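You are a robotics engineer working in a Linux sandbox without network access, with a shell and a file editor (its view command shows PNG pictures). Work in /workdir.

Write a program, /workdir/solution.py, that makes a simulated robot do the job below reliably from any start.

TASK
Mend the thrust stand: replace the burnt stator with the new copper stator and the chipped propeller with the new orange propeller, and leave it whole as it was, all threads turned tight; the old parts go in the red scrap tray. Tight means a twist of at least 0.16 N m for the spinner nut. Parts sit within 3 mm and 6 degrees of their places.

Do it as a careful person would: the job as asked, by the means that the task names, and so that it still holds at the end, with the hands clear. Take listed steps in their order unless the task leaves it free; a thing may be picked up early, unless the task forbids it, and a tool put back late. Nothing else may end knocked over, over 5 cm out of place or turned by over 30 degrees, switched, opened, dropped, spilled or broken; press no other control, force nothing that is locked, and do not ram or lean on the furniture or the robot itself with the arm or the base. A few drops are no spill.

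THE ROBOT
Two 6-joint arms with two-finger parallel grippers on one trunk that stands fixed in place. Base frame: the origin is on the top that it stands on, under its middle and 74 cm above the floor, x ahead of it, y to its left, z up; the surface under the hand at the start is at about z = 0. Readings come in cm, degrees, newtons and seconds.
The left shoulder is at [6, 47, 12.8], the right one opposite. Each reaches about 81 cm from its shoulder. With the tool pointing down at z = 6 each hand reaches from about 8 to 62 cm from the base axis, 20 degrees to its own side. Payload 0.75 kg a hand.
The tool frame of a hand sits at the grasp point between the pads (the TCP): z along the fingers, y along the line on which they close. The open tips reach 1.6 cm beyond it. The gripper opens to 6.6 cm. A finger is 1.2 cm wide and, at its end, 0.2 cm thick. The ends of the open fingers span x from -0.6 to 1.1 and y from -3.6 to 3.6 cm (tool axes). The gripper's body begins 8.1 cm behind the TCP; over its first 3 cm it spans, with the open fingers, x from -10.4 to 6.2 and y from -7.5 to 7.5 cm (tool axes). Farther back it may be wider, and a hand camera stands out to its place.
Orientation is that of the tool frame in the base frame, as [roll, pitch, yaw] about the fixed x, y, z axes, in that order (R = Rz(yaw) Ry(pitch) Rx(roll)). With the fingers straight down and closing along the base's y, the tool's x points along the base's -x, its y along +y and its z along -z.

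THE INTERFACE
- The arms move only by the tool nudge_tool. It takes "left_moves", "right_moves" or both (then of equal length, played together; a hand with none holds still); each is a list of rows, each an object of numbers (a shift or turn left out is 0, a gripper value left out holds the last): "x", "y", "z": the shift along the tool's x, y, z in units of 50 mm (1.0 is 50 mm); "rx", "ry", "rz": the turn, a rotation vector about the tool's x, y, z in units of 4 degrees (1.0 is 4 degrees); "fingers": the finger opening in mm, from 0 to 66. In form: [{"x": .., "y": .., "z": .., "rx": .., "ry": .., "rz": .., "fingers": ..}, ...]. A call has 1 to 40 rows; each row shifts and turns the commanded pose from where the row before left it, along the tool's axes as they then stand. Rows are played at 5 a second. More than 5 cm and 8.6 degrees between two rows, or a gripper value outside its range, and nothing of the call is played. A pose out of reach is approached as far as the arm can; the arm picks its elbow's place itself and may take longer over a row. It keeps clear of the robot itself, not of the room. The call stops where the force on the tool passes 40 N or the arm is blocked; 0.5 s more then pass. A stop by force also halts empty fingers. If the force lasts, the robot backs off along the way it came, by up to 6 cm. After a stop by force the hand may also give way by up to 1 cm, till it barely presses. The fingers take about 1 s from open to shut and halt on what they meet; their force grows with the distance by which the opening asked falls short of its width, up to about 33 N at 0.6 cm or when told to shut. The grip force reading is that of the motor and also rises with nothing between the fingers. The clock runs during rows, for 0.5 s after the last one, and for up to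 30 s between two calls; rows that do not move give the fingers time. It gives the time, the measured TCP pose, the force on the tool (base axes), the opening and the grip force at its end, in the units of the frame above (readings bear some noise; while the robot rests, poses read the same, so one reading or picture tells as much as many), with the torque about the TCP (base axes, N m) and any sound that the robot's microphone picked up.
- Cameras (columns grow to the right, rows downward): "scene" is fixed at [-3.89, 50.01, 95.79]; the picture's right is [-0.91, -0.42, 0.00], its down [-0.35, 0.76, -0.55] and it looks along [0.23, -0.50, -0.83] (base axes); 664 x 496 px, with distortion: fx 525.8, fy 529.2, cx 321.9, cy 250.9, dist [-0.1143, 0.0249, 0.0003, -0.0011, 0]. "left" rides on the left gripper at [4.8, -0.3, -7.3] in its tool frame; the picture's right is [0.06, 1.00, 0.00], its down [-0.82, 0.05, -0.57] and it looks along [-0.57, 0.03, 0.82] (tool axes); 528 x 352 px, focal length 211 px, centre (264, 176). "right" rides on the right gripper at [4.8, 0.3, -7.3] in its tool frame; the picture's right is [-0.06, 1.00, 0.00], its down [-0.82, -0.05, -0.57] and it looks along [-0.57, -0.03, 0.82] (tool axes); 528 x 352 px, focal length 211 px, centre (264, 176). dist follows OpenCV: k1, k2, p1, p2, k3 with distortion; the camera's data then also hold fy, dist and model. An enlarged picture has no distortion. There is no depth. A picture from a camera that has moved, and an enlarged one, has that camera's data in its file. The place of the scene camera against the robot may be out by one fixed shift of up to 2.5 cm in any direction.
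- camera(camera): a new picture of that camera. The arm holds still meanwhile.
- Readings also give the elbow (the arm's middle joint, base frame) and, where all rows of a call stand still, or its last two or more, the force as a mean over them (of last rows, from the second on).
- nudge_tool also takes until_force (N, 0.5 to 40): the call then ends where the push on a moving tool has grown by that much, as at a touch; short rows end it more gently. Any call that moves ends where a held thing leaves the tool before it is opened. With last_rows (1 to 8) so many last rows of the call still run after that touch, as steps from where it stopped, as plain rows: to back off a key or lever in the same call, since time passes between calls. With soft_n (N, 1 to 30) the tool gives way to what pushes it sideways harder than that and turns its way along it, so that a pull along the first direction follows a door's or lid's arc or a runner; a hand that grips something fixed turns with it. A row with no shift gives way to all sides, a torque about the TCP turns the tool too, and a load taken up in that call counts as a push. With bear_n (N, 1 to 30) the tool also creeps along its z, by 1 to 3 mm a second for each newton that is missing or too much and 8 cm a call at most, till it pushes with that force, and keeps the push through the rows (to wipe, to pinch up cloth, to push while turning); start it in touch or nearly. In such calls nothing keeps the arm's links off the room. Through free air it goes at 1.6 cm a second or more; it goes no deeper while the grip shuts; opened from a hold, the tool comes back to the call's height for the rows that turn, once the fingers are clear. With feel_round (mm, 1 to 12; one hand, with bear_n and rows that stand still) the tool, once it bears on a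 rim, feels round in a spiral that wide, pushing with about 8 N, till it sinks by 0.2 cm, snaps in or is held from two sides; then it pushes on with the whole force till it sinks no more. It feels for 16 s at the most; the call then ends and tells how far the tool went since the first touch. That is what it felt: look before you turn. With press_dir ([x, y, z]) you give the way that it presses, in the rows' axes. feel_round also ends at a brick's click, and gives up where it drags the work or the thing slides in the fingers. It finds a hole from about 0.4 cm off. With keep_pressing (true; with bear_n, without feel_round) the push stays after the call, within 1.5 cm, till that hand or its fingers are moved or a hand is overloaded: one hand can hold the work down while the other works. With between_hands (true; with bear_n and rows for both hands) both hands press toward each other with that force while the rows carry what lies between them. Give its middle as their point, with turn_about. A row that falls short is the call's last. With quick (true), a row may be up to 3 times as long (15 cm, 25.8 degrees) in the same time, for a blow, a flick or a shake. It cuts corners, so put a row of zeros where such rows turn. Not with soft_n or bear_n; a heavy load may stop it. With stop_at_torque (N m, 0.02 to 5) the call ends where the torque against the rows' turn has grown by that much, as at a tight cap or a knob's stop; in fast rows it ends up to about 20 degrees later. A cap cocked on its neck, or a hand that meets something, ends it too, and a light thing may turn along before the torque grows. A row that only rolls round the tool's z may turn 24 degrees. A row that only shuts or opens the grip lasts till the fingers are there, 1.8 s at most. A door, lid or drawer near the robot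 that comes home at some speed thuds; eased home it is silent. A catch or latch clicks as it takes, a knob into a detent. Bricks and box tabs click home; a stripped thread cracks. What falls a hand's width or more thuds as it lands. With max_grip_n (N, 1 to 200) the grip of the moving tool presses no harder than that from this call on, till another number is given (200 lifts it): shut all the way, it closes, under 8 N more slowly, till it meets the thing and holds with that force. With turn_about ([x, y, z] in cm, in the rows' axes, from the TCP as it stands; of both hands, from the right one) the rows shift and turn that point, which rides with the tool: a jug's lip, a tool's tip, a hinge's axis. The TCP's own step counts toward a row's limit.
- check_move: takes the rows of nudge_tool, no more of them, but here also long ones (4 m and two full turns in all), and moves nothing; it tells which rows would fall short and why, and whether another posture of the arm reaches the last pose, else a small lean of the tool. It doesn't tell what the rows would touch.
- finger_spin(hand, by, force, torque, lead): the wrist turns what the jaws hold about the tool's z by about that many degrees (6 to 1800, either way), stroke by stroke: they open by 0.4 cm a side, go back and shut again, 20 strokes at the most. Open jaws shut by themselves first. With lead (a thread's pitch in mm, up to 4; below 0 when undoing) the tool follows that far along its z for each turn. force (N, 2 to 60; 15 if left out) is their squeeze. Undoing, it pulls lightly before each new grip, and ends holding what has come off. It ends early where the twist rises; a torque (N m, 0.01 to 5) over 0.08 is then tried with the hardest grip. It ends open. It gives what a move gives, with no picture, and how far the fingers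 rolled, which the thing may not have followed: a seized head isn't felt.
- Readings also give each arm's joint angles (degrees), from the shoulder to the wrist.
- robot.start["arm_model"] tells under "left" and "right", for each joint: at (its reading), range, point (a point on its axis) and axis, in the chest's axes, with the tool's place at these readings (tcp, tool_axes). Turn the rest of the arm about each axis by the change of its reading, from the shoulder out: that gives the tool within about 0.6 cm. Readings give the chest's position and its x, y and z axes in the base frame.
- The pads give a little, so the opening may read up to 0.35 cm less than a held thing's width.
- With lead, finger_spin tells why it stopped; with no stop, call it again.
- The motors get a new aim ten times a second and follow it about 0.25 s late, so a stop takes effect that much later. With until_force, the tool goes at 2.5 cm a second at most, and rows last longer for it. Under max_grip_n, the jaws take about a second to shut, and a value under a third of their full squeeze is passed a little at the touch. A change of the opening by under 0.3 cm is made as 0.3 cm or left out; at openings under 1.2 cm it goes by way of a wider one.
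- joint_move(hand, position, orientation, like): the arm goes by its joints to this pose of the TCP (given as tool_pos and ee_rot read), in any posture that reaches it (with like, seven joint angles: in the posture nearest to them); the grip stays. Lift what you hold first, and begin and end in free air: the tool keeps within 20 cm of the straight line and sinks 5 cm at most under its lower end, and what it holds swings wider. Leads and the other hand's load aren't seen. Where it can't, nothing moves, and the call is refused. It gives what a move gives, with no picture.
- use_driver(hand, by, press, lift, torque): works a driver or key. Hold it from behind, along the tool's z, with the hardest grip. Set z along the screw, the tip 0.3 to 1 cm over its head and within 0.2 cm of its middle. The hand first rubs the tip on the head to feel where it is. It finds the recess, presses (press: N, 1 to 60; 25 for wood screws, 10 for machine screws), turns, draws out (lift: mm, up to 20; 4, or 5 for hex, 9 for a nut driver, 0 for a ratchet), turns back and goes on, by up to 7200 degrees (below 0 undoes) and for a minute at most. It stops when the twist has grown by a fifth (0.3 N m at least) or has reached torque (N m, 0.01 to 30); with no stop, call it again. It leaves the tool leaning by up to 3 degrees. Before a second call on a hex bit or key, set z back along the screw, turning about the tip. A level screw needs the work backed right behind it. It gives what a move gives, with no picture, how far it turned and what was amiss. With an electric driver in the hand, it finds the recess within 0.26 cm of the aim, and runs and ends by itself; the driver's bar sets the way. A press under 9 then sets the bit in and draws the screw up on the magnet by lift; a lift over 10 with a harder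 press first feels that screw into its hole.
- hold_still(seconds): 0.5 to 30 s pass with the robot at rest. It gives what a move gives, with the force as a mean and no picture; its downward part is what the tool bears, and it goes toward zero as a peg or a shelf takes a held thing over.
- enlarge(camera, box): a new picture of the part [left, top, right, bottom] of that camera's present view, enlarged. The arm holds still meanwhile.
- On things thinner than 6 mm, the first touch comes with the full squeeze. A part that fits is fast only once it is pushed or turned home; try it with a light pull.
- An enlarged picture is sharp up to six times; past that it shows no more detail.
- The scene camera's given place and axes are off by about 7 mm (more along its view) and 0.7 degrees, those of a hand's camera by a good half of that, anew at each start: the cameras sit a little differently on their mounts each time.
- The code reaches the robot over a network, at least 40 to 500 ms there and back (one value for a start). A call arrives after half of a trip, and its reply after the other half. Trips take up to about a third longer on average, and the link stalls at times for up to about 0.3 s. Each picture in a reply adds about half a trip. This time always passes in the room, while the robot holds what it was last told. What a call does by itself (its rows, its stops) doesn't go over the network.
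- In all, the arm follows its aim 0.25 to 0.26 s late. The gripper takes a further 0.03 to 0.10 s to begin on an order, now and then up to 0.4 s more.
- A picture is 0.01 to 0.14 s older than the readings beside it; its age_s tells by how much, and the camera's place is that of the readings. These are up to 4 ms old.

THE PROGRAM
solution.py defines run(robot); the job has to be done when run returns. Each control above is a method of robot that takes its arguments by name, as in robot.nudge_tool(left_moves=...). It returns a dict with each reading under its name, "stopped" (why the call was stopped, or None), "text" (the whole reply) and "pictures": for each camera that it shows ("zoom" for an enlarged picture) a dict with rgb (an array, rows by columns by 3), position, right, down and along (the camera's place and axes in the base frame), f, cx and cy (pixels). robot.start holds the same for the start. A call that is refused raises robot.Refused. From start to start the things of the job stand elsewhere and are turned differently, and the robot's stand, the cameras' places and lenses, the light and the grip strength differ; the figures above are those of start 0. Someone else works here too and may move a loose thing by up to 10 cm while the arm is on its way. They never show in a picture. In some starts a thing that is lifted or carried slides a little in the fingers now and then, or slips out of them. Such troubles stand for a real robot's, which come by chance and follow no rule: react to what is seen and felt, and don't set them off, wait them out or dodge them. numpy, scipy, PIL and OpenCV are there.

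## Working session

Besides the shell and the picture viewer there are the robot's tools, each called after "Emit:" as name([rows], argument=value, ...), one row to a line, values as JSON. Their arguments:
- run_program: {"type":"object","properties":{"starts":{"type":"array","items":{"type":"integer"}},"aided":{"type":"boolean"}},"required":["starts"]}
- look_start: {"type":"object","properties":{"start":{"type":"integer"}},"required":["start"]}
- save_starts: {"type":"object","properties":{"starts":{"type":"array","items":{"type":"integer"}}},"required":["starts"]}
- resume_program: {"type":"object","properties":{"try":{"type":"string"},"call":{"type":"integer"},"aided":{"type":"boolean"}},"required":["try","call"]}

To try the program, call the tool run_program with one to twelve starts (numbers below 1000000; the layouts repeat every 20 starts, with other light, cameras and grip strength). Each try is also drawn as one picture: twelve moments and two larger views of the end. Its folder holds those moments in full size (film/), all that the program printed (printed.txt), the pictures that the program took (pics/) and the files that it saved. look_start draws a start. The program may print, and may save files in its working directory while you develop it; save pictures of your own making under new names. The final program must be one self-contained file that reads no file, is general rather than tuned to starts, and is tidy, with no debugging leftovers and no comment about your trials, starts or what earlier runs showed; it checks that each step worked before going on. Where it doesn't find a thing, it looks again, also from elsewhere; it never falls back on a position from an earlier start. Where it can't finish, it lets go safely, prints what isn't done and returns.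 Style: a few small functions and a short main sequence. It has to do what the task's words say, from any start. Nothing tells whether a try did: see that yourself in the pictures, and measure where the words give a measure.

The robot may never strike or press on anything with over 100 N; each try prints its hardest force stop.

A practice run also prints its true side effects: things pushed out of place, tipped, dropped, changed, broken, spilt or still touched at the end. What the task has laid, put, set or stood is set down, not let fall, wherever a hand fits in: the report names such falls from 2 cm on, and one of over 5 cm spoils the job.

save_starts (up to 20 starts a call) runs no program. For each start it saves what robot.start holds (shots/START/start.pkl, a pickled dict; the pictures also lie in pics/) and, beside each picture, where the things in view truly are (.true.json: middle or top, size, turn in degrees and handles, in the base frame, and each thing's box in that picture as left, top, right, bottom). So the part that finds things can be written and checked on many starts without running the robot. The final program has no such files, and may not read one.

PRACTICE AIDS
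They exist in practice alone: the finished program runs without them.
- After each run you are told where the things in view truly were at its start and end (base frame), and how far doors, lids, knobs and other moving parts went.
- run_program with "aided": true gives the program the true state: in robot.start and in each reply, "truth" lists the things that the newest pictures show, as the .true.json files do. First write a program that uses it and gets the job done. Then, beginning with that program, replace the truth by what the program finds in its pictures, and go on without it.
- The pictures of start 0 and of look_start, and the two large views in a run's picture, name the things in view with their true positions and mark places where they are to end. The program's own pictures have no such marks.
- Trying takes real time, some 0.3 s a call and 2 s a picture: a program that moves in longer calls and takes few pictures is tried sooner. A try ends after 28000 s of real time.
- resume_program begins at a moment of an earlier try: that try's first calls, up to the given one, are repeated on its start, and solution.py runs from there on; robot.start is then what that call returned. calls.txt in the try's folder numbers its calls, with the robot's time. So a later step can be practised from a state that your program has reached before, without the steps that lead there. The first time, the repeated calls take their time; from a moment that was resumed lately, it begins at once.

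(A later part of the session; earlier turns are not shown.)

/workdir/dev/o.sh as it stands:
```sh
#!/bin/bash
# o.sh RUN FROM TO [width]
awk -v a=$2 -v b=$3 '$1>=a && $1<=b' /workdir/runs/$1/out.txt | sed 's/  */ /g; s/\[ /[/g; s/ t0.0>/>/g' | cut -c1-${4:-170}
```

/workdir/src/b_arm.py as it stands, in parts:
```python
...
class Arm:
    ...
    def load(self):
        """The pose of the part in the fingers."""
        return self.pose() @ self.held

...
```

Emit:
run_program(starts=[150,151,152,153,154,155,156,157,158,159,160,161], aided=true)

```text
start 150: the program ran to its end; ended at 943 s after 528 calls; force stops 0; side effects: none; picture: runs/024_start150/film.png
truly, at the start (base frame, cm): new copper stator middle [15.7, -11.7, 1.2], turned -22.0 degrees; motor bell middle [30.0, -8.0, 8.5], turned -90.0 degrees; knurled drive hub middle [30.0, -8.0, 10.7], turned -90.0 degrees; new orange propeller middle [40.4, -37.2, 0.6], turned 168.0 degrees; red prop washer middle [30.0, -8.0, 12.8], turned -90.0 degrees; spinner nut middle [30.0, -8.0, 14.9], turned -90.0 degrees; burnt stator middle [30.0, -8.0, 7.8], turned -90.0 degrees; chipped propeller middle [30.0, -8.0, 11.9], turned -90.0 degrees; red scrap tray top [26.4, 26.2, 0.4], turned -91.0 degrees; red scrap tray middle [26.4, 26.2, 1.5], turned -91.0 degrees; thrust stand leaflet middle [63.4, -3.7, 13.3], turned -89.0 degrees
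truly, at the end (base frame, cm): new copper stator middle [30.0, -8.0, 7.8], turned -30.0 degrees; motor bell middle [30.0, -7.9, 8.5], turned -90.0 degrees; knurled drive hub middle [30.0, -8.0, 10.7], turned -115.0 degrees; new orange propeller middle [30.0, -8.0, 11.9], turned -91.0 degrees; red prop washer middle [30.0, -8.1, 12.8], turned -67.0 degrees; spinner nut middle [30.0, -8.0, 14.9], turned -131.0 degrees; burnt stator middle [24.0, 26.6, 1.6], turned 2.0 degrees; chipped propeller middle [29.5, 26.4, 1.0], turned -90.0 degrees; red scrap tray top [26.4, 26.2, 0.4], turned -91.0 degrees; red scrap tray middle [26.4, 26.2, 1.5], turned -91.0 degrees
   [call 518 nudge_tool stopped: stopped in row 19 (right hand): the torque grew by the amount asked; the commanded pose is now the measured one]
   [call 524 nudge_tool stopped: stopped in row 3 (right hand): the torque grew by the amount asked; the commanded pose is now the measured one]
The thrust stand is mended.

start 151: the program ran to its end; ended at 997 s after 567 calls; force stops 0; side effects: none; picture: runs/024_start151/film.png
truly, at the start (base frame, cm): new copper stator middle [17.3, -23.6, 1.2], turned 103.0 degrees; motor bell middle [30.0, 2.0, 8.5], turned -90.0 degrees; knurled drive hub middle [30.0, 2.0, 10.7], turned -90.0 degrees; new orange propeller middle [12.3, 3.1, 0.6], turned -74.0 degrees; red prop washer middle [30.0, 2.0, 12.8], turned -90.0 degrees; spinner nut middle [30.0, 2.0, 14.9], turned -90.0 degrees; burnt stator middle [30.0, 2.0, 7.8], turned -90.0 degrees; chipped propeller middle [30.0, 2.0, 11.9], turned -90.0 degrees; red scrap tray top [43.6, 34.5, 0.4], turned -109.0 degrees; thrust stand leaflet middle [57.7, -5.3, 13.3], turned -92.0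 degrees; red scrap tray middle [43.6, 34.5, 1.5], turned -109.0 degrees
truly, at the end (base frame, cm): new copper stator middle [30.0, 2.0, 7.8], turned 90.0 degrees; motor bell middle [30.0, 2.0, 8.5], turned -88.0 degrees; knurled drive hub middle [29.9, 2.0, 10.7], turned -91.0 degrees; new orange propeller middle [30.0, 2.0, 11.9], turned 89.0 degrees; red prop washer middle [30.0, 1.9, 12.8], turned -105.0 degrees; spinner nut middle [30.0, 2.0, 14.9], turned 96.0 degrees; burnt stator middle [45.6, 33.3, 1.6], turned -19.0 degrees; chipped propeller middle [40.4, 35.1, 1.0], turned -109.0 degrees; red scrap tray top [43.6, 34.5, 0.4], turned -109.0 degrees; red scrap tray middle [43.6, 34.5, 1.5], turned -109.0 degrees
   [call 556 nudge_tool stopped: stopped in row 12 (left hand): the torque grew by the amount asked; the commanded pose is now the measured one]
   [call 563 nudge_tool stopped: stopped in row 6 (left hand): the torque grew by the amount asked; the commanded pose is now the measured one]
The thrust stand is mended.

start 152: the program ran to its end; ended at 1125 s after 606 calls; force stops 0; side effects: none; picture: runs/024_start152/film.png
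truly, at the start (base frame, cm): new copper stator middle [49.0, -5.1, 1.2], turned 56.0 degrees; motor bell middle [35.0, 2.0, 8.5], turned -90.0 degrees; knurled drive hub middle [35.0, 2.0, 10.7], turned -90.0 degrees; new orange propeller middle [23.6, -17.2, 0.6], turned -65.0 degrees; red prop washer middle [35.0, 2.0, 12.8], turned -90.0 degrees; spinner nut middle [35.0, 2.0, 14.9], turned -90.0 degrees; burnt stator middle [35.0, 2.0, 7.8], turned -90.0 degrees; chipped propeller middle [35.0, 2.0, 11.9], turned -90.0 degrees; red scrap tray top [38.8, 32.3, 0.4], turned -71.0 degrees; red scrap tray middle [38.8, 32.3, 1.5], turned -71.0 degrees
truly, at the end (base frame, cm): new copper stator middle [35.0, 2.0, 7.8], turned 60.0 degrees; motor bell middle [35.0, 2.0, 8.5], turned -92.0 degrees; knurled drive hub middle [35.0, 2.0, 10.7], turned -95.0 degrees; new orange propeller middle [35.0, 2.0, 11.9], turned 89.0 degrees; red prop washer middle [35.0, 2.0, 12.8], turned -67.0 degrees; spinner nut middle [35.0, 2.0, 14.9], turned 69.0 degrees; burnt stator middle [40.8, 33.1, 1.6], turned 20.0 degrees; chipped propeller middle [35.6, 31.0, 1.0], turned -70.0 degrees; red scrap tray top [38.8, 32.3, 0.4], turned -71.0 degrees; red scrap tray middle [38.8, 32.3, 1.5], turned -71.0 degrees
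   [call 249 nudge_tool stopped: stopped in row 7 (left hand): the held thing left the tool; the commanded pose is now the measured one]
Trying again: the motor bell has slipped from the fingers
   [call 596 nudge_tool stopped: stopped in row 26 (left hand): the torque grew by the amount asked; the commanded pose is now the measured one]
   [call 602 nudge_tool stopped: stopped in row 6 (left hand): the torque grew by the amount asked; the commanded pose is now the measured one]
The thrust stand is mended.

start 153: the program ran to its end; ended at 1317 s after 605 calls; force stops 0; side effects: none; picture: runs/024_start153/film.png
truly, at the start (base frame, cm): new copper stator middle [37.6, -31.9, 1.2], turned -149.0 degrees; motor bell middle [35.0, 2.0, 8.5], turned -90.0 degrees; knurled drive hub middle [35.0, 2.0, 10.7], turned -90.0 degrees; new orange propeller middle [10.2, -11.6, 0.6], turned -24.0 degrees; red prop washer middle [35.0, 2.0, 12.8], turned -90.0 degrees; spinner nut middle [35.0, 2.0, 14.9], turned -90.0 degrees; burnt stator middle [35.0, 2.0, 7.8], turned -90.0 degrees; chipped propeller middle [35.0, 2.0, 11.9], turned -90.0 degrees; red scrap tray top [33.3, 33.0, 0.4], turned -79.0 degrees; red scrap tray middle [33.3, 33.0, 1.5], turned -79.0 degrees
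truly, at the end (base frame, cm): new copper stator middle [35.0, 2.0, 7.8], turned -90.0 degrees; motor bell middle [34.9, 2.0, 8.5], turned -89.0 degrees; knurled drive hub middle [35.0, 2.1, 10.7], turned -92.0 degrees; new orange propeller middle [35.0, 2.0, 11.9], turned -91.0 degrees; red prop washer middle [35.1, 2.0, 12.8], turned -88.0 degrees; spinner nut middle [35.0, 2.0, 14.9], turned -117.0 degrees; burnt stator middle [35.3, 33.3, 1.6], turned 11.0 degrees; chipped propeller middle [30.1, 32.1, 1.0], turned -87.0 degrees; red scrap tray top [33.3, 33.0, 0.4], turned -79.0 degrees; red scrap tray middle [33.3, 33.0, 1.5], turned -79.0 degrees
Trying again: the spinner nut has been moved
   [call 593 nudge_tool stopped: stopped in row 36 (left hand): the torque grew by the amount asked; the commanded pose is now the measured one]
   [call 601 nudge_tool stopped: stopped in row 3 (left hand): the torque grew by the amount asked; the commanded pose is now the measured one]
The thrust stand is mended.

start 154: the program ran to its end; ended at 1067 s after 556 calls; force stops 0; side effects: none; picture: runs/024_start154/film.png
truly, at the start (base frame, cm): new copper stator middle [25.3, -18.8, 1.2], turned 27.0 degrees; motor bell middle [30.0, -3.0, 8.5], turned -90.0 degrees; knurled drive hub middle [30.0, -3.0, 10.7], turned -90.0 degrees; new orange propeller middle [20.1, -41.0, 0.6], turned 73.0 degrees; red prop washer middle [30.0, -3.0, 12.8], turned -90.0 degrees; spinner nut middle [30.0, -3.0, 14.9], turned -90.0 degrees; burnt stator middle [30.0, -3.0, 7.8], turned -90.0 degrees; chipped propeller middle [30.0, -3.0, 11.9], turned -90.0 degrees; red scrap tray top [38.1, 28.8, 0.4], turned -86.0 degrees; red scrap tray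 middle [38.1, 28.8, 1.5], turned -86.0 degrees; thrust stand leaflet middle [59.0, -14.7, 13.3], turned -79.0 degrees
truly, at the end (base frame, cm): new copper stator middle [30.0, -3.1, 7.8], turned 31.0 degrees; motor bell middle [30.1, -3.0, 8.5], turned -91.0 degrees; knurled drive hub middle [30.0, -3.0, 10.7], turned -90.0 degrees; new orange propeller middle [30.0, -3.0, 11.9], turned -90.0 degrees; red prop washer middle [30.0, -3.1, 12.8], turned -90.0 degrees; spinner nut middle [30.0, -3.0, 14.9], turned 17.0 degrees; burnt stator middle [40.4, 28.9, 1.6], turned 3.0 degrees; chipped propeller middle [35.0, 28.5, 1.0], turned -86.0 degrees; red scrap tray top [38.1, 28.8, 0.4], turned -86.0 degrees; red scrap tray middle [38.1, 28.8, 1.5], turned -86.0 degrees; thrust stand leaflet middle [59.0, -14.7, 13.3], turned -79.0 degrees
   [call 544 nudge_tool stopped: stopped in row 37 (right hand): the torque grew by the amount asked; the commanded pose is now the measured one]
   [call 552 nudge_tool stopped: stopped in row 3 (right hand): the torque grew by the amount asked; the commanded pose is now the measured one]
The thrust stand is mended.

start 155: the program ran to its end; ended at 941 s after 530 calls; force stops 0; side effects: none; picture: runs/024_start155/film.png
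truly, at the start (base frame, cm): new copper stator middle [18.5, -13.0, 1.2], turned 28.0 degrees; motor bell middle [30.0, -8.0, 8.5], turned -90.0 degrees; knurled drive hub middle [30.0, -8.0, 10.7], turned -90.0 degrees; new orange propeller middle [29.8, -41.6, 0.6], turned -5.0 degrees; red prop washer middle [30.0, -8.0, 12.8], turned -90.0 degrees; spinner nut middle [30.0, -8.0, 14.9], turned -90.0 degrees; burnt stator middle [30.0, -8.0, 7.8], turned -90.0 degrees; chipped propeller middle [30.0, -8.0, 11.9], turned -90.0 degrees; red scrap tray top [35.4, 20.8, 0.4], turned -68.0 degrees; red scrap tray middle [35.4, 20.8, 1.5], turned -68.0 degrees; thrust stand leaflet middle [62.6, -4.4, 13.3], turned -94.0 degrees
truly, at the end (base frame, cm): new copper stator middle [30.0, -8.0, 7.8], turned 30.0 degrees; motor bell middle [30.1, -8.0, 8.5], turned -89.0 degrees; knurled drive hub middle [30.0, -8.0, 10.7], turned -57.0 degrees; new orange propeller middle [30.1, -8.0, 11.9], turned 89.0 degrees; red prop washer middle [30.0, -8.0, 12.8], turned -90.0 degrees; spinner nut middle [30.0, -8.0, 14.9], turned 43.0 degrees; burnt stator middle [37.7, 21.5, 1.6], turned 23.0 degrees; chipped propeller middle [32.5, 19.5, 1.0], turned 113.0 degrees; red scrap tray top [35.4, 20.8, 0.4], turned -68.0 degrees; red scrap tray middle [35.4, 20.8, 1.5], turned -68.0 degrees
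   [call 520 nudge_tool stopped: stopped in row 15 (right hand): the torque grew by the amount asked; the commanded pose is now the measured one]
   [call 526 nudge_tool stopped: stopped in row 3 (right hand): the torque grew by the amount asked; the commanded pose is now the measured one]
The thrust stand is mended.

start 156: the program ran to its end; ended at 1049 s after 655 calls; force stops 0; side effects: none; picture: runs/024_start156/film.png
truly, at the start (base frame, cm): new copper stator middle [14.2, -27.2, 1.2], turned 12.0 degrees; motor bell middle [30.0, -3.0, 8.5], turned -90.0 degrees; knurled drive hub middle [30.0, -3.0, 10.7], turned -90.0 degrees; new orange propeller middle [33.0, -26.1, 0.6], turned 3.0 degrees; red prop washer middle [30.0, -3.0, 12.8], turned -90.0 degrees; spinner nut middle [30.0, -3.0, 14.9], turned -90.0 degrees; burnt stator middle [30.0, -3.0, 7.8], turned -90.0 degrees; chipped propeller middle [30.0, -3.0, 11.9], turned -90.0 degrees; red scrap tray top [33.7, 26.5, 0.4], turned -115.0 degrees; red scrap tray middle [33.7, 26.5, 1.5], turned -115.0 degrees; thrust stand leaflet middle [64.3, -8.0, 13.3], turned -91.0 degrees
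truly, at the end (base frame, cm): new copper stator middle [30.0, -3.1, 7.8], turned 0.0 degrees; motor bell middle [30.0, -3.1, 8.5], turned -91.0 degrees; knurled drive hub middle [30.0, -3.1, 10.7], turned -90.0 degrees; new orange propeller middle [30.0, -3.0, 11.9], turned 89.0 degrees; red prop washer middle [30.0, -3.0, 12.8], turned 112.0 degrees; spinner nut middle [30.0, -3.0, 14.9], turned -142.0 degrees; burnt stator middle [31.6, 27.5, 1.6], turned -25.0 degrees; chipped propeller middle [36.7, 25.2, 1.0], turned -114.0 degrees; red scrap tray top [33.7, 26.5, 0.4], turned -115.0 degrees; red scrap tray middle [33.7, 26.5, 1.5], turned -115.0 degrees
   [call 645 nudge_tool stopped: stopped in row 5 (right hand): the torque grew by the amount asked; the commanded pose is now the measured one]
   [call 651 nudge_tool stopped: stopped in row 5 (right hand): the torque grew by the amount asked; the commanded pose is now the measured one]
The thrust stand is mended.

start 157: the program ran to its end; ended at 1054 s after 632 calls; force stops 0; side effects: none; picture: runs/024_start157/film.png
truly, at the start (base frame, cm): new copper stator middle [51.2, -25.8, 1.2], turned 79.0 degrees; motor bell middle [35.0, -3.0, 8.5], turned -90.0 degrees; knurled drive hub middle [35.0, -3.0, 10.7], turned -90.0 degrees; new orange propeller middle [31.5, -18.2, 0.6], turned 157.0 degrees; red prop washer middle [35.0, -3.0, 12.8], turned -90.0 degrees; spinner nut middle [35.0, -3.0, 14.9], turned -90.0 degrees; burnt stator middle [35.0, -3.0, 7.8], turned -90.0 degrees; chipped propeller middle [35.0, -3.0, 11.9], turned -90.0 degrees; red scrap tray top [34.9, 30.6, 0.4], turned -120.0 degrees; red scrap tray middle [34.9, 30.6, 1.5], turned -120.0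 degrees; thrust stand leaflet middle [63.2, 2.9, 13.3], turned -94.0 degrees
truly, at the end (base frame, cm): new copper stator middle [35.1, -3.0, 7.8], turned 120.0 degrees; motor bell middle [35.0, -3.0, 8.5], turned -90.0 degrees; knurled drive hub middle [35.0, -3.0, 10.7], turned -84.0 degrees; new orange propeller middle [34.9, -3.0, 11.9], turned 89.0 degrees; red prop washer middle [34.9, -3.0, 12.8], turned -91.0 degrees; spinner nut middle [35.0, -3.0, 14.9], turned 52.0 degrees; burnt stator middle [32.6, 31.6, 1.6], turned -31.0 degrees; chipped propeller middle [37.4, 29.0, 1.0], turned -120.0 degrees; red scrap tray top [34.9, 30.6, 0.4], turned -120.0 degrees; red scrap tray middle [34.9, 30.6, 1.5], turned -120.0 degrees
   [call 617 nudge_tool stopped: stopped in row 36 (right hand): the torque grew by the amount asked; the commanded pose is now the measured one]
   [call 628 nudge_tool stopped: stopped in row 3 (right hand): the torque grew by the amount asked; the commanded pose is now the measured one]
The thrust stand is mended.

start 158: the program ran to its end; ended at 873 s after 528 calls; force stops 0; side effects: none; picture: runs/024_start158/film.png
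truly, at the start (base frame, cm): new copper stator middle [9.8, -28.3, 1.2], turned 59.0 degrees; motor bell middle [30.0, -8.0, 8.5], turned -90.0 degrees; knurled drive hub middle [30.0, -8.0, 10.7], turned -90.0 degrees; new orange propeller middle [38.0, -24.4, 0.6], turned -133.0 degrees; red prop washer middle [30.0, -8.0, 12.8], turned -90.0 degrees; spinner nut middle [30.0, -8.0, 14.9], turned -90.0 degrees; burnt stator middle [30.0, -8.0, 7.8], turned -90.0 degrees; chipped propeller middle [30.0, -8.0, 11.9], turned -90.0 degrees; red scrap tray top [31.2, 28.0, 0.4], turned -79.0 degrees; red scrap tray middle [31.2, 28.0, 1.5], turned -79.0 degrees; thrust stand leaflet middle [64.1, -15.1, 13.3], turned -97.0 degrees
truly, at the end (base frame, cm): new copper stator middle [30.0, -8.0, 7.8], turned 60.0 degrees; motor bell middle [30.0, -8.0, 8.5], turned -89.0 degrees; knurled drive hub middle [30.0, -8.0, 10.7], turned -92.0 degrees; new orange propeller middle [30.0, -8.0, 11.9], turned -91.0 degrees; red prop washer middle [29.9, -8.0, 12.8], turned -92.0 degrees; spinner nut middle [30.0, -8.0, 14.9], turned 41.0 degrees; burnt stator middle [33.6, 28.1, 1.6], turned 9.0 degrees; chipped propeller middle [27.9, 27.1, 1.0], turned -81.0 degrees; red scrap tray top [31.2, 28.0, 0.4], turned -79.0 degrees; red scrap tray middle [31.2, 28.0, 1.5], turned -79.0 degrees; thrust stand leaflet middle [64.1, -15.1, 13.3], turned -97.0 degrees
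   [call 514 nudge_tool stopped: stopped in row 39 (right hand): the torque grew by the amount asked; the commanded pose is now the measured one]
   [call 524 nudge_tool stopped: stopped in row 4 (right hand): the torque grew by the amount asked; the commanded pose is now the measured one]
The thrust stand is mended.

start 159: the program ran to its end; ended at 1269 s after 710 calls; force stops 0; side effects: none; picture: runs/024_start159/film.png
truly, at the start (base frame, cm): new copper stator middle [26.2, -23.3, 1.2], turned -33.0 degrees; motor bell middle [35.0, -3.0, 8.5], turned -90.0 degrees; knurled drive hub middle [35.0, -3.0, 10.7], turned -90.0 degrees; new orange propeller middle [23.8, -33.8, 0.6], turned -156.0 degrees; red prop washer middle [35.0, -3.0, 12.8], turned -90.0 degrees; spinner nut middle [35.0, -3.0, 14.9], turned -90.0 degrees; burnt stator middle [35.0, -3.0, 7.8], turned -90.0 degrees; chipped propeller middle [35.0, -3.0, 11.9], turned -90.0 degrees; red scrap tray top [33.5, 24.9, 0.4], turned -80.0 degrees; red scrap tray middle [33.5, 24.9, 1.5], turned -80.0 degrees
truly, at the end (base frame, cm): new copper stator middle [35.0, -3.0, 7.8], turned -30.0 degrees; motor bell middle [35.0, -2.9, 8.5], turned -90.0 degrees; knurled drive hub middle [35.0, -3.0, 10.7], turned -90.0 degrees; new orange propeller middle [34.9, -3.0, 11.9], turned -91.0 degrees; red prop washer middle [35.0, -3.0, 12.8], turned -88.0 degrees; spinner nut middle [35.0, -3.0, 14.9], turned 54.0 degrees; burnt stator middle [35.6, 25.0, 1.6], turned 13.0 degrees; chipped propeller middle [30.2, 23.7, 1.0], turned -77.0 degrees; red scrap tray top [33.5, 24.9, 0.4], turned -80.0 degrees; red scrap tray middle [33.5, 24.9, 1.5], turned -80.0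 degrees
Trying again: the motor bell has been moved
   [call 696 nudge_tool stopped: stopped in row 17 (right hand): the torque grew by the amount asked; the commanded pose is now the measured one]
   [call 706 nudge_tool stopped: stopped in row 3 (right hand): the torque grew by the amount asked; the commanded pose is now the measured one]
The thrust stand is mended.

start 160: the program ran to its end; ended at 364 s after 233 calls; force stops 0; side effects: none; picture: runs/024_start160/film.png
truly, at the start (base frame, cm): new copper stator middle [15.0, -18.6, 1.2], turned 33.0 degrees; motor bell middle [30.0, -8.0, 8.5], turned -90.0 degrees; knurled drive hub middle [30.0, -8.0, 10.7], turned -90.0 degrees; new orange propeller middle [32.9, -29.7, 0.6], turned -126.0 degrees; red prop washer middle [30.0, -8.0, 12.8], turned -90.0 degrees; spinner nut middle [30.0, -8.0, 14.9], turned -90.0 degrees; burnt stator middle [30.0, -8.0, 7.8], turned -90.0 degrees; chipped propeller middle [30.0, -8.0, 11.9], turned -90.0 degrees; red scrap tray top [38.4, 26.3, 0.4], turned -89.0 degrees; red scrap tray middle [38.4, 26.3, 1.5], turned -89.0 degrees; thrust stand leaflet middle [60.5, -1.8, 13.3], turned -87.0 degrees
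truly, at the end (base frame, cm): new copper stator middle [15.0, -18.6, 1.2], turned 33.0 degrees; motor bell middle [30.0, -8.0, 8.5], turned -90.0 degrees; knurled drive hub middle [30.0, -8.0, 10.7], turned -90.0 degrees; new orange propeller middle [32.9, -29.7, 0.6], turned -126.0 degrees; red prop washer middle [39.5, -3.1, 0.4], turned -147.0 degrees; spinner nut middle [16.8, -9.7, 1.7], turned 17.0 degrees; burnt stator middle [30.0, -8.0, 7.8], turned -90.0 degrees; chipped propeller middle [30.0, -8.0, 11.9], turned -89.0 degrees; red scrap tray top [38.4, 26.3, 0.4], turned -89.0 degrees; red scrap tray middle [38.4, 26.3, 1.5], turned -89.0 degrees
   [call 195 nudge_tool stopped: stopped in row 4 (right hand): the held thing left the tool; the commanded pose is now the measured one]
Trying again: the red prop washer has slipped from the fingers
Trying again: the right hand cannot reach its goal
Trying again: the right hand cannot reach its goal
Trying again: the right hand cannot reach its goal
Trying again: the right hand cannot reach its goal
Trying again: the right hand cannot reach its goal
Trying again: the right hand cannot reach its goal
Trying again: the right hand cannot reach its goal
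Trying again: the right hand cannot reach its goal
Trying again: the right hand cannot reach its goal
Stopped: the red prop washer cannot be brought to its place
Not done: put aside the red prop washer; scrap the chipped propeller; put aside the knurled drive hub; put aside the motor bell; scrap the burnt stator; mount the new copper stator; mount the motor bell; mount the knurled drive hub; mount the new orange propeller; mount the red prop washer; mount the spinner nut

start 161: the program ran to its end; ended at 797 s after 441 calls; force stops 10, the hardest at 41 N; side effects: none; picture: runs/024_start161/film.png
truly, at the start (base frame, cm): new copper stator middle [41.4, -34.5, 1.2], turned -23.0 degrees; motor bell middle [35.0, -3.0, 8.5], turned -90.0 degrees; knurled drive hub middle [35.0, -3.0, 10.7], turned -90.0 degrees; new orange propeller middle [16.7, -20.3, 0.6], turned -155.0 degrees; red prop washer middle [35.0, -3.0, 12.8], turned -90.0 degrees; spinner nut middle [35.0, -3.0, 14.9], turned -90.0 degrees; burnt stator middle [35.0, -3.0, 7.8], turned -90.0 degrees; chipped propeller middle [35.0, -3.0, 11.9], turned -90.0 degrees; red scrap tray top [30.3, 27.8, 0.4], turned -89.0 degrees; red scrap tray middle [30.3, 27.8, 1.5], turned -89.0 degrees
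truly, at the end (base frame, cm): new copper stator middle [41.4, -34.5, 1.2], turned -23.0 degrees; motor bell middle [35.0, -3.0, 8.5], turned -90.0 degrees; knurled drive hub middle [34.9, -3.0, 10.7], turned -90.0 degrees; new orange propeller middle [16.7, -20.3, 0.6], turned -155.0 degrees; red prop washer middle [35.1, -21.5, 0.4], turned -93.0 degrees; spinner nut middle [21.5, -3.3, 1.7], turned 2.0 degrees; chipped propeller middle [35.0, -3.0, 11.9], turned -91.0 degrees; red scrap tray middle [30.3, 27.8, 1.5], turned -89.0 degrees
e]
   [call 355 nudge_tool stopped: stopped in row 6 (right hand): the force on the tool passed its limit at 40 N (the readings are from after the stop); the commanded pose is now the measured one]
Trying again: the right hand is stopped on its way
   [call 371 nudge_tool stopped: stopped in row 20 (right hand): the arm was blocked (hand on something outside); the commanded pose is now the measured one]
   [call 372 nudge_tool stopped: stopped in row 5 (right hand): the arm was blocked (hand on something outside); the commanded pose is now the measured one]
Trying again: the right hand is stopped on its way
   [call 383 nudge_tool stopped: stopped in row 14 (right hand): the arm was blocked (hand on something outside); the commanded pose is now the measured one]
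   [call 384 nudge_tool stopped: stopped in row 6 (right hand): the arm was blocked (hand on something outside); the commanded pose is now the measured one]
Trying again: the right hand is stopped on its way
   [call 399 nudge_tool stopped: stopped in row 20 (right hand): the force on the tool passed its limit at 40 N (the readings are from after the stop); the commanded pose is now the measured one]
   [call 400 nudge_tool stopped: stopped in row 5 (right hand): the arm was blocked (hand on something outside); the commanded pose is now the measured one]
Trying again: the right hand is stopped on its way
   [call 423 nudge_tool stopped: stopped in row 20 (right hand): the arm was blocked (hand on something outside); the commanded pose is now the measured one]
   [call 424 nudge_tool stopped: stopped in row 4 (right hand): the arm was blocked (hand on something outside); the commanded pose is now the measured one]
Trying again: the right hand is stopped on its way
   [call 439 nudge_tool stopped: stopped in row 20 (right hand): the arm was blocked (hand on something outside); the commanded pose is now the measured one]
   [call 440 nudge_tool stopped: stopped in row 5 (right hand): the force on the tool passed its limit at 40 N (the readings are from after the stop); the commanded pose is now the measured one]
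Trying again: the right hand is stopped on its way
Stopped: the chipped propeller cannot be brought to its place
Not done: scrap the chipped propeller; put aside the knurled drive hub; put aside the motor bell; scrap the burnt stator; mount the new copper stator; mount the motor bell; mount the knurled drive hub; mount the new orange propeller; mount the red prop washer; mount the spinner nut
```

```bash
cd /workdir; dev/o.sh 024_start160 178 215 200; echo; dev/o.sh 024_start161 0 290 200 | grep -v "roll\|shut_on spinner\|inspect spinner\|settle" | head -70; head -c 1500 runs/024_start161/printed.txt
```

```text
 179 sight_shaft red prop washer -> True score 0.63 d [0.16 -0.07 -0.03]
 190 settle <[31.24 -7.59 14.24] 89.7 t10.0> -> None miss [-0.01 -0.05 0.18] tilt 0.4 F [1.0, 2.7, 2.9]
 191 shut_on red prop washer -> None at <[31.23 -8.18 12.82] 89.3 t9.9> gap 2.64 F [0.4, 1.5, 2.0] M 0.01
 193 inspect red prop washer <[31.24 -8.10 14.82] -0.4 t0.3> 0.700 0.900 1.500 -> <[31.22 -8.04 14.84] -0.4 t0.6> score 0.64 truth [30.00 -7.90 14.95] yaw -82.0 tilt 1
 193 > set_down free_spot t=
 193 free_spot red prop washer -> <[25.50 -27.00 0.00] 0.0> 
 195 ! set_down Lost('the red prop washer has slipped from the fingers')
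 195 > find_again red prop washer t=318.5
 199 inspect red prop washer <[31.24 -8.12 12.37] -0.3> 0.500 0.500 -> None score 0.14 truth [39.50 -3.10 0.05] yaw -147.0 tilt 0
 199 confirm_on_shaft red prop washer -> False 
 200 ! find_again Stuck('the right hand cannot reach its goal')
 200 > find_again red prop washer t=324.5
 203 inspect red prop washer <[31.24 -8.12 12.37] -0.3> 0.500 0.500 -> None score 0.15 truth [39.50 -3.10 0.05] yaw -147.0 tilt 0
 203 confirm_on_shaft red prop washer -> False 
 204 ! find_again Stuck('the right hand cannot reach its goal')
 204 > find_again red prop washer t=328.6
 207 inspect red prop washer <[31.24 -8.12 12.37] -0.3> 0.500 0.500 -> None score 0.24 truth [39.50 -3.10 0.05] yaw -147.0 tilt 0
 207 confirm_on_shaft red prop washer -> False 
 208 ! find_again Stuck('the right hand cannot reach its goal')
 208 > find_again red prop washer t=332.9
 211 inspect red prop washer <[31.24 -8.12 12.37] -0.3> 0.500 0.500 -> None score 0.23 truth [39.50 -3.10 0.05] yaw -147.0 tilt 0
 211 confirm_on_shaft red prop washer -> False 
 212 ! find_again Stuck('the right hand cannot reach its goal')
 212 > find_again red prop washer t=336.8
 215 inspect red prop washer <[31.24 -8.12 12.37] -0.3> 0.500 0.500 -> None score 0.25 truth [39.50 -3.10 0.05] yaw -147.0 tilt 0
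 215 confirm_on_shaft red prop washer -> False 

 0 > explore t=0.0
 6 find_fingers -> None 1.00 [0.41 0.55 -0.23]
 25 find_fingers -> None 0.90 [-0.32 -0.19 -0.34]
 31 find_fingers -> None 0.97 [-0.30 -0.20 -0.35]
 58 calibrate right True -> None <[35.12 -2.85 0.00] 0.0> views 7 err [0.00 -0.06 0.15 -0.24 0.14 0.79 -0.00 0.00 -0.11 0.04 0.24 0.05 0.14 0.15 0.10]
 76 calibrate left False -> None <[35.12 -2.85 0.00] 0.0> views 7 err [-0.17 -0.02 -0.42 0.93 2.64 -1.30 0.87 0.34 -0.32 0.01 0.14 -0.00 0.17 -0.28 -0.15]
 76 find_tray [12] -> None <[30.50 28.00 0.00] 0.0> truth [30.3, 27.8, 1.5] -89.0
 76 > find new orange propeller [12] t=
 76 sightings new orange propeller [12] None -> (<[17.00 -20.00 0.00] 26.0>) 
 81 inspect new orange propeller <[17.00 -20.00 0.00] 26.0> 1.600 -> <[16.77 -20.14 -0.03] 25.5> score 0.71 truth [16.70 -20.30 0.05] yaw -155.0 tilt 0
 81 > find new copper stator [12] t=
 81 sightings new copper stator [12] None -> [6] 
 84 inspect new copper stator <[42.00 -34.50 0.00] 0.0> 1.600 -> <[41.56 -34.42 -0.13] 6.6> score 0.56 truth [41.40 -34.50 0.00] yaw -23.0 tilt 0
 84 > put_aside spinner nut t=
 84 > unscrew t=
 133 comes_off -> False at <[35.11 -2.84 14.09] -154.7 t0.6> gap 2.69 F [9.3, 12.6, 1.4] M -0.03
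 143 comes_off -> False at <[34.96 -2.89 13.84] -154.6 t0.6> gap 2.49 F [-1.5, -3.6, -8.3] M 0.0
 151 comes_off -> True at <[35.24 -2.84 14.93] -154.4 t0.9> gap 2.66 F [1.8, 4.1, -1.3] M 0.02
 153 > set_down free_spot t=
 153 free_spot spinner nut -> <[21.50 -3.00 0.00] 0.0> 
 156 still_free <[21.50 -3.00 0.00] 180.0> -> True 
 164 set_down -> True 
 164 > put_aside red prop washer t=
 164 free_spot red prop washer -> <[35.00 -21.50 0.00] 0.0> 
 164 plan red prop washer <[35.00 -21.50 0.00] 0.0> (left, right) -> (right, <[-0.00 -0.80 1.85] -90.0 t20.0>) 
 169 sight_shaft red prop washer -> True score 0.66 d [-0.11 -0.12 0.00]
 175 shut_on red prop washer -> None at <[34.96 -2.87 12.78] -90.2 t20.4> gap 2.66 F [-0.1, 0.0, 4.0] M 0.07
 177 inspect red prop washer <[34.90 -2.77 14.82] -0.1 t0.7> 0.700 0.900 1.500 -> <[34.92 -2.88 14.70] -0.1 t2.7> score 0.64 truth [35.00 -2.90 14.85] yaw -90.0 tilt 0
 177 > set_down free_spot t=
 177 free_spot red prop washer -> <[35.00 -21.50 0.00] 0.0> 
 180 still_free <[35.00 -21.50 0.00] -30.0> -> True 
 183 inspect red prop washer <[34.83 -21.48 4.37] -30.0 t0.1> 0.700 0.900 1.500 -> <[35.02 -20.96 4.32] -30.0 t0.6> score 0.52 truth [35.00 -21.00 4.35] yaw -93.0 tilt 10
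 188 inspect red prop washer <[35.00 -21.50 0.00] -30.0> 1.200 -> <[35.16 -21.43 -0.02] -30.0> score 0.70 truth [35.10 -21.50 0.05] yaw -93.0 tilt 0
 188 set_down -> True 
 188 > scrap chipped propeller t=
 188 plan chipped propeller <[33.50 28.00 0.40] 90.0> (left, right) -> (left, <[0.80 0.00 2.00] -0.0 t20.0>) 
 195 sight_shaft chipped propeller -> True score 0.41 d [-0.12 0.02 0.16]
 208 ! shut_on Lost('the fingers have missed the chipped propeller')
 208 > find_again chipped propeller t=390.7
 213 inspect chipped propeller <[35.00 -2.84 11.46] 90.0> 0.500 0.500 -> None score 0.24 truth [35.00 -3.00 11.35] yaw -91.0 tilt 0
 213 confirm_on_shaft chipped propeller -> False 
 220 > find chipped propeller (view, view, view) t=
 220 sightings chipped propeller (view, view, view) <[34.99 -2.77 0.00] 0.0> -> [12] 
 224 inspect chipped propeller <[40.50 -3.50 0.00] -90.0> 1.600 -> None score 0.10 truth [35.00 -3.00 11.35] yaw -91.0 tilt 0
 225 sightings chipped propeller (view) <[40.50 -3.50 0.00] -90.0> -> [12] 
 227 inspect chipped propeller <[39.00 4.00 0.00] -74.0> 1.600 -> None score 0.12 truth [35.00 -3.00 11.35] yaw -91.0 tilt 0
 228 sightings chipped propeller (view) <[39.00 4.00 0.00] -74.0> -> [12] 
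 233 inspect chipped propeller <[5.50 1.50 0.00] 48.0> 1.600 -> None score 0.09 truth [35.00 -3.00 11.35] yaw -91.0 tilt 0
 234 sightings chipped propeller (view) <[5.50 1.50 0.00] 48.0> -> [12] 
 240 inspect chipped propeller <[67.50 6.00 0.00] 2.0> 1.600 -> None score 0.06 truth [35.00 -3.00 11.35] yaw -91.0 tilt 0
 241 sightings chipped propeller (view) <[67.50 6.00 0.00] 2.0> -> [12] 
 243 inspect chipped propeller <[71.00 8.00 0.00] -8.0> 1.600 -> None score 0.08 truth [35.00 -3.00 11.35] yaw -91.0 tilt 0
 244 sightings chipped propeller (view) <[71.00 8.00 0.00] -8.0> -> [12] 
 249 inspect chipped propeller <[26.00 -59.00 0.00] -88.0> 1.600 -> None score 0.05 truth [35.00 -3.00 11.35] yaw -91.0 tilt 0
 250 sightings chipped propeller (view) <[26.00 -59.00 0.00] -88.0> -> [12] 
 254 inspect chipped propeller <[-6.00 -10.00 0.00] 88.0> 1.600 -> None score 0.13 truth [35.00 -3.00 11.35] yaw -91.0 tilt 0
 255 sightings chipped propeller (view) <[-6.00 -10.00 0.00] 88.0> -> (<[-4.00 11.00 0.00] -56.0>, <[-4.00 5.50 0.00] -74.0>, <[2.00 -4.00 0.00] -82.0>, <[-3.00 -41.00 0.00] 16.0>) 
 285 sightings chipped propeller [12] <[34.99 -2.77 0.00] 0.0> -> [12] 
 288 inspect chipped propeller <[41.00 -3.00 0.00] -90.0> 1.600 -> None score 0.09 truth [35.00 -3.00 11.35] yaw -91.0 tilt 0
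 289 sightings chipped propeller (view) <[41.00 -3.00 0.00] -90.0> -> [12] 
Trying again: the fingers have missed the chipped propeller
   [call 247 nudge_tool stopped: stopped in row 12 (right hand): the force on the tool passed its limit at 40 N (the readings are from after the stop); the commanded pose is now the measured one]
   [call 248 nudge_tool stopped: stopped in row 2 (right hand): the force on the tool passed its limit at 41 N (the readings are from after the stop); the commanded pose is now the measured one]
   [call 313 nudge_tool stopped: stopped in row 27 (right hand): the arm was blocked (hand on something outside); the commanded pose is now the measured one]
   [call 314 nudge_tool stopped: stopped in row 6 (right hand): the force on the tool passed its limit at 40 N (the readings are from after the stop); the commanded pose is now the measured one]
Trying again: the right hand is stopped on its way
   [call 325 nudge_tool stopped: stopped in row 11 (right hand): the force on the tool passed its limit at 40 N (the readings are from after the stop); the commanded pose is now the measured one]
   [call 326 nudge_tool stopped: stopped in row 5 (right hand): the force on the tool passed its limit at 40 N (the readings are from after the stop); the commanded pose is now the measured one]
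Trying again: the right hand is stopped on its way
   [call 337 nudge_tool stopped: stopped in row 10 (right hand): the force on the tool passed its limit at 40 N (the readings are from after the stop); the commanded pose is now the measured one]
   [cal
```

View /workdir/runs/024_start161/film.png

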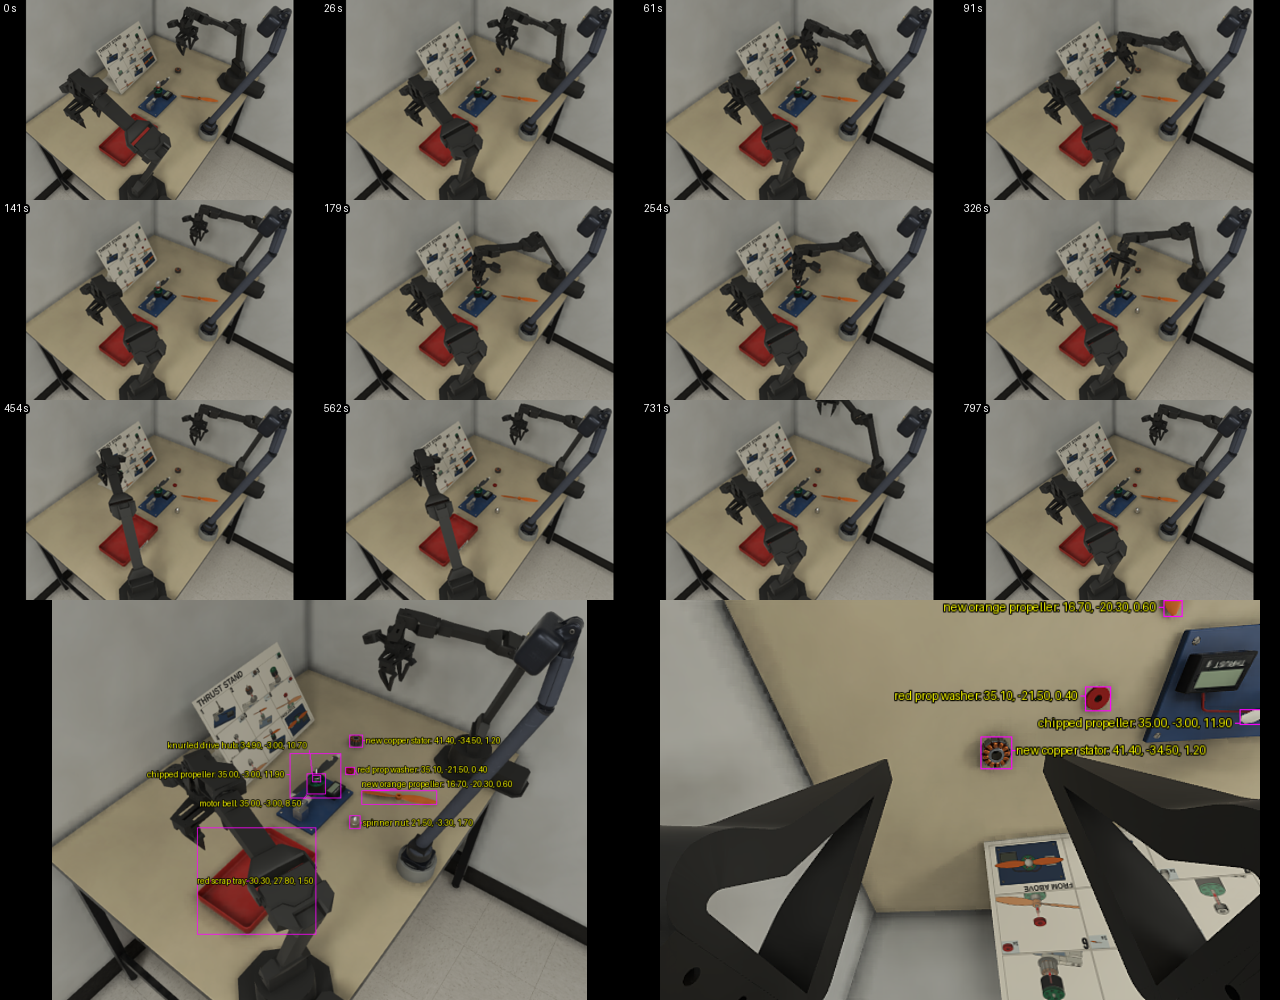

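```bash
cd /workdir && python3 - <<'E'
import pickle, cv2, numpy as np
L=pickle.load(open('runs/024_start161/log.pkl','rb'))
for i in range(193,214):
    n,k,r=L[i]
    t={x['name']:x for x in r.get('truth') or [] if 'centre' in x}
    print(i,n,r.get('left_finger_gap'),r.get('left_force'),r.get('left_tool_pos'),r.get('stopped'), t.get('chipped propeller',{}).get('centre'), t.get('chipped propeller',{}).get('yaw'), list(r.get('pictures',{})))
ims=[L[195][2]['pictures']['zoom']['rgb'],L[213][2]['pictures']['zoom']['rgb']]
for i in (206,207):
    p=L[i][2].get('pictures',{})
    if 'left' in p: ims.append(p['left']['rgb'])
print([im.shape for im in ims])
ims=[cv2.resize(im,(600,400)) for im in ims]
while len(ims)%2: ims.append(ims[0]*0)
cv2.imwrite('/tmp/m.png',np.vstack([np.hstack(ims[i:i+2]) for i in range(0,len(ims),2)])[...,::-1])
E
dev/o.sh 024_start161 195 208 220
grep -h -A3 "plan chipped" runs/0{19,20,22,23,24}_*/out.txt | grep -v "^--" | sed 's/  */ /g; s/\[ /[/g' | awk '/plan chipped/{printf "\n%s %s ", $(NF-5), $NF} /sight_shaft/{printf "%s %s | ", $7, $NF} /settle/{for(i=1;i<=NF;i++) if($i=="miss") printf "missz %s F %s ", $(i+3), $NF} /shut_on/{for(i=1;i<=NF;i++) if($i=="gap") printf "gap %s", $(i+1); if ($0 ~ /Lost/) printf "MISSED"}' | sort | head -70
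```

```text
193 nudge_tool 3.61 [-6.6, 10.4, -4.7] [35.01, -3.02, 19.84] None [34.9, -3.0, 11.9] -90.0 []
194 nudge_tool 3.61 [8.0, -11.8, 1.6] [34.85, -3.18, 16.08] None [34.9, -3.0, 11.9] -90.0 []
195 enlarge None None None None [34.9, -3.0, 11.9] -90.0 ['zoom']
196 nudge_tool 3.61 [7.0, -12.2, 1.3] [34.58, -2.88, 14.18] None [34.9, -3.0, 11.9] -90.0 []
197 nudge_tool 3.61 [6.5, -10.5, 1.6] [34.68, -2.82, 13.85] None [34.9, -3.0, 11.9] -90.0 []
198 nudge_tool 3.61 [0.2, 0.0, 0.1] [34.73, -2.79, 13.84] None [34.9, -3.0, 11.9] -90.0 []
199 nudge_tool 3.61 [1.6, -2.2, 0.9] [34.73, -2.8, 13.86] None [34.9, -3.0, 11.9] -90.0 []
200 nudge_tool 3.61 [-3.8, 4.1, -2.4] [34.74, -2.76, 13.87] None [34.9, -3.0, 11.9] -90.0 []
201 nudge_tool 3.61 [1.7, -1.5, 0.8] [34.75, -2.85, 13.91] None [34.9, -3.0, 11.9] -90.0 []
202 nudge_tool 3.61 [-4.7, 6.4, -0.8] [34.68, -2.83, 13.34] None [34.9, -3.0, 11.9] -90.0 []
203 nudge_tool 3.61 [6.1, -10.9, 1.0] [34.63, -2.86, 13.28] None [34.9, -3.0, 11.9] -90.0 []
204 nudge_tool 3.61 [0.1, -0.8, -3.1] [34.62, -2.85, 13.31] None [34.9, -3.0, 11.9] -90.0 []
205 nudge_tool 3.61 [3.5, -6.6, -1.5] [34.66, -2.84, 13.39] None [34.9, -3.0, 11.9] -90.0 []
206 nudge_tool 3.61 [3.4, -6.6, -1.1] [34.67, -2.83, 13.69] None [34.9, -3.0, 11.9] -90.0 []
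207 nudge_tool 0.73 [6.1, -10.0, -0.3] [34.64, -2.86, 14.29] None [35.0, -3.0, 11.9] -91.0 []
208 nudge_tool 3.64 [2.6, -3.4, -1.0] [34.62, -2.81, 14.31] None [35.0, -3.0, 11.9] -91.0 []
209 nudge_tool 3.64 [1.7, -3.8, -0.3] [34.63, -2.82, 14.34] None [35.0, -3.0, 11.9] -91.0 []
210 nudge_tool 3.64 [0.0, -0.1, -4.1] [34.57, -2.91, 18.07] None [35.0, -3.0, 11.9] -91.0 []
211 nudge_tool 3.64 [-6.0, 9.6, -4.4] [34.61, -2.86, 20.76] None [35.0, -3.0, 11.9] -91.0 []
212 nudge_tool 3.64 [-7.0, 11.9, -5.8] [32.38, 0.56, 20.31] None [35.0, -3.0, 11.9] -91.0 []
213 enlarge None None None None [35.0, -3.0, 11.9] -91.0 ['zoom']
[(352, 528, 3), (352, 528, 3)]
 195 sight_shaft chipped propeller -> True score 0.41 d [-0.12 0.02 0.16]
 206 settle <[35.00 -2.04 13.46] 90.0 t20.0> -> None miss [0.04 0.06 0.04] tilt 0.4 F [3.4, -6.6, -1.1]
 208 ! shut_on Lost('the fingers have missed the chipped propeller')
 208 > find_again chipped propeller t=390.7

(left, t0.0>) missz 0.03] F -2.5] 
(left, t0.0>) score -0.01] | missz 0.12] F 0.9] gap 1.87
(left, t0.0>) score -0.02] | missz 0.04] F -0.6] gap 1.88
(left, t0.0>) score -0.03] | missz 0.04] F -0.7] gap 1.88
(left, t0.0>) score -0.04] | missz -0.05] F 1.2] gap 1.89
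(left, t0.0>) score 0.00] | missz 0.03] F -0.6] gap 1.89
(left, t0.0>) score 0.03] | missz 0.02] F 2.2] gap 1.87
(left, t0.0>) score 0.04] | missz -0.04] F 1.0] gap 1.88
(left, t0.0>) score 0.07] | missz -0.08] F -2.3] gap 1.88
(left, t0.0>) score 0.16] | missz 0.00] F 1.9] gap 1.87
(left, t10.0>) score -0.01] | missz 0.04] F 2.9] gap 1.89
(left, t10.0>) score -0.02] | missz -0.03] F -1.2] gap 1.87
(left, t10.0>) score -0.02] | missz 0.05] F 1.6] gap 1.89
(left, t10.0>) score -0.03] | missz 0.08] F -0.3] gap 1.86
(left, t10.0>) score -0.03] | missz 0.08] F 2.7] gap 1.89
(left, t10.0>) score -0.04] | missz 0.12] F -0.5] gap 1.89
(left, t10.0>) score -0.05] | missz 0.10] F -1.2] gap 1.88
(left, t10.0>) score -0.10] | missz 0.08] F -1.8] gap 1.89
(left, t10.0>) score 0.00] | missz 0.09] F 0.1] gap 1.89
(left, t10.0>) score 0.01] | missz 0.06] F 0.9] gap 1.88
(left, t10.0>) score 0.01] | missz 0.09] F -1.6] gap 1.89
(left, t10.0>) score 0.02] | missz -0.05] F 0.4] gap 1.88
(left, t10.0>) score 0.02] | missz 0.15] F 1.2] gap 1.88
(left, t10.0>) score 0.03] | missz -0.03] F 1.5] gap 1.89
(left, t10.0>) score 0.04] | missz -0.10] F 2.3] gap 1.89
(left, t10.0>) score 0.14] | missz 0.08] F 0.3] gap 1.87
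(left, t10.0>) score 0.14] | missz 0.12] F -0.2] gap 1.88
(left, t20.0>) score -0.00] | missz -0.03] F -2.2] gap 1.87
(left, t20.0>) score -0.01] | missz 0.08] F 0.2] gap 1.86
(left, t20.0>) score -0.07] | missz 0.04] F 1.1] gap 1.89
(left, t20.0>) score -0.10] | missz 0.13] F -0.3] gap 1.87
(left, t20.0>) score -0.15] | missz 0.05] F -2.4] gap 1.87
(left, t20.0>) score 0.00] | missz 0.08] F -1.6] gap 1.89
(left, t20.0>) score 0.02] | missz -0.41] F -3.7] gap 1.88
(left, t20.0>) score 0.03] | missz -0.08] F -1.9] gap 1.87
(left, t20.0>) score 0.03] | missz 0.02] F 0.3] gap 1.86
(left, t20.0>) score 0.04] | missz -0.09] F -0.7] gap 1.88
(left, t20.0>) score 0.05] | missz -0.02] F 2.4] gap 1.85
(left, t20.0>) score 0.06] | missz 0.09] F 1.7] gap 1.86
(left, t20.0>) score 0.06] | missz 0.15] F 1.4] gap 1.88
(left, t20.0>) score 0.07] | missz -0.03] F 0.4] gap 1.89
(left, t20.0>) score 0.08] | missz 0.00] F 2.1] gap 1.89
(left, t20.0>) score 0.13] | missz 0.05] F 1.4] gap 1.86
(left, t20.0>) score 0.16] | missz 0.04] F -1.1] MISSED
(left, t30.0>) score -0.01] | missz -0.13] F 0.1] gap 1.88
(left, t30.0>) score -0.01] | missz 0.09] F -2.5] gap 1.87
(left, t30.0>) score -0.02] | missz 0.00] F -2.1] gap 1.89
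(left, t30.0>) score 0.00] | missz -0.04] F -2.3] gap 1.88
(left, t30.0>) score 0.13] | missz 0.12] F 0.3] MISSED
```

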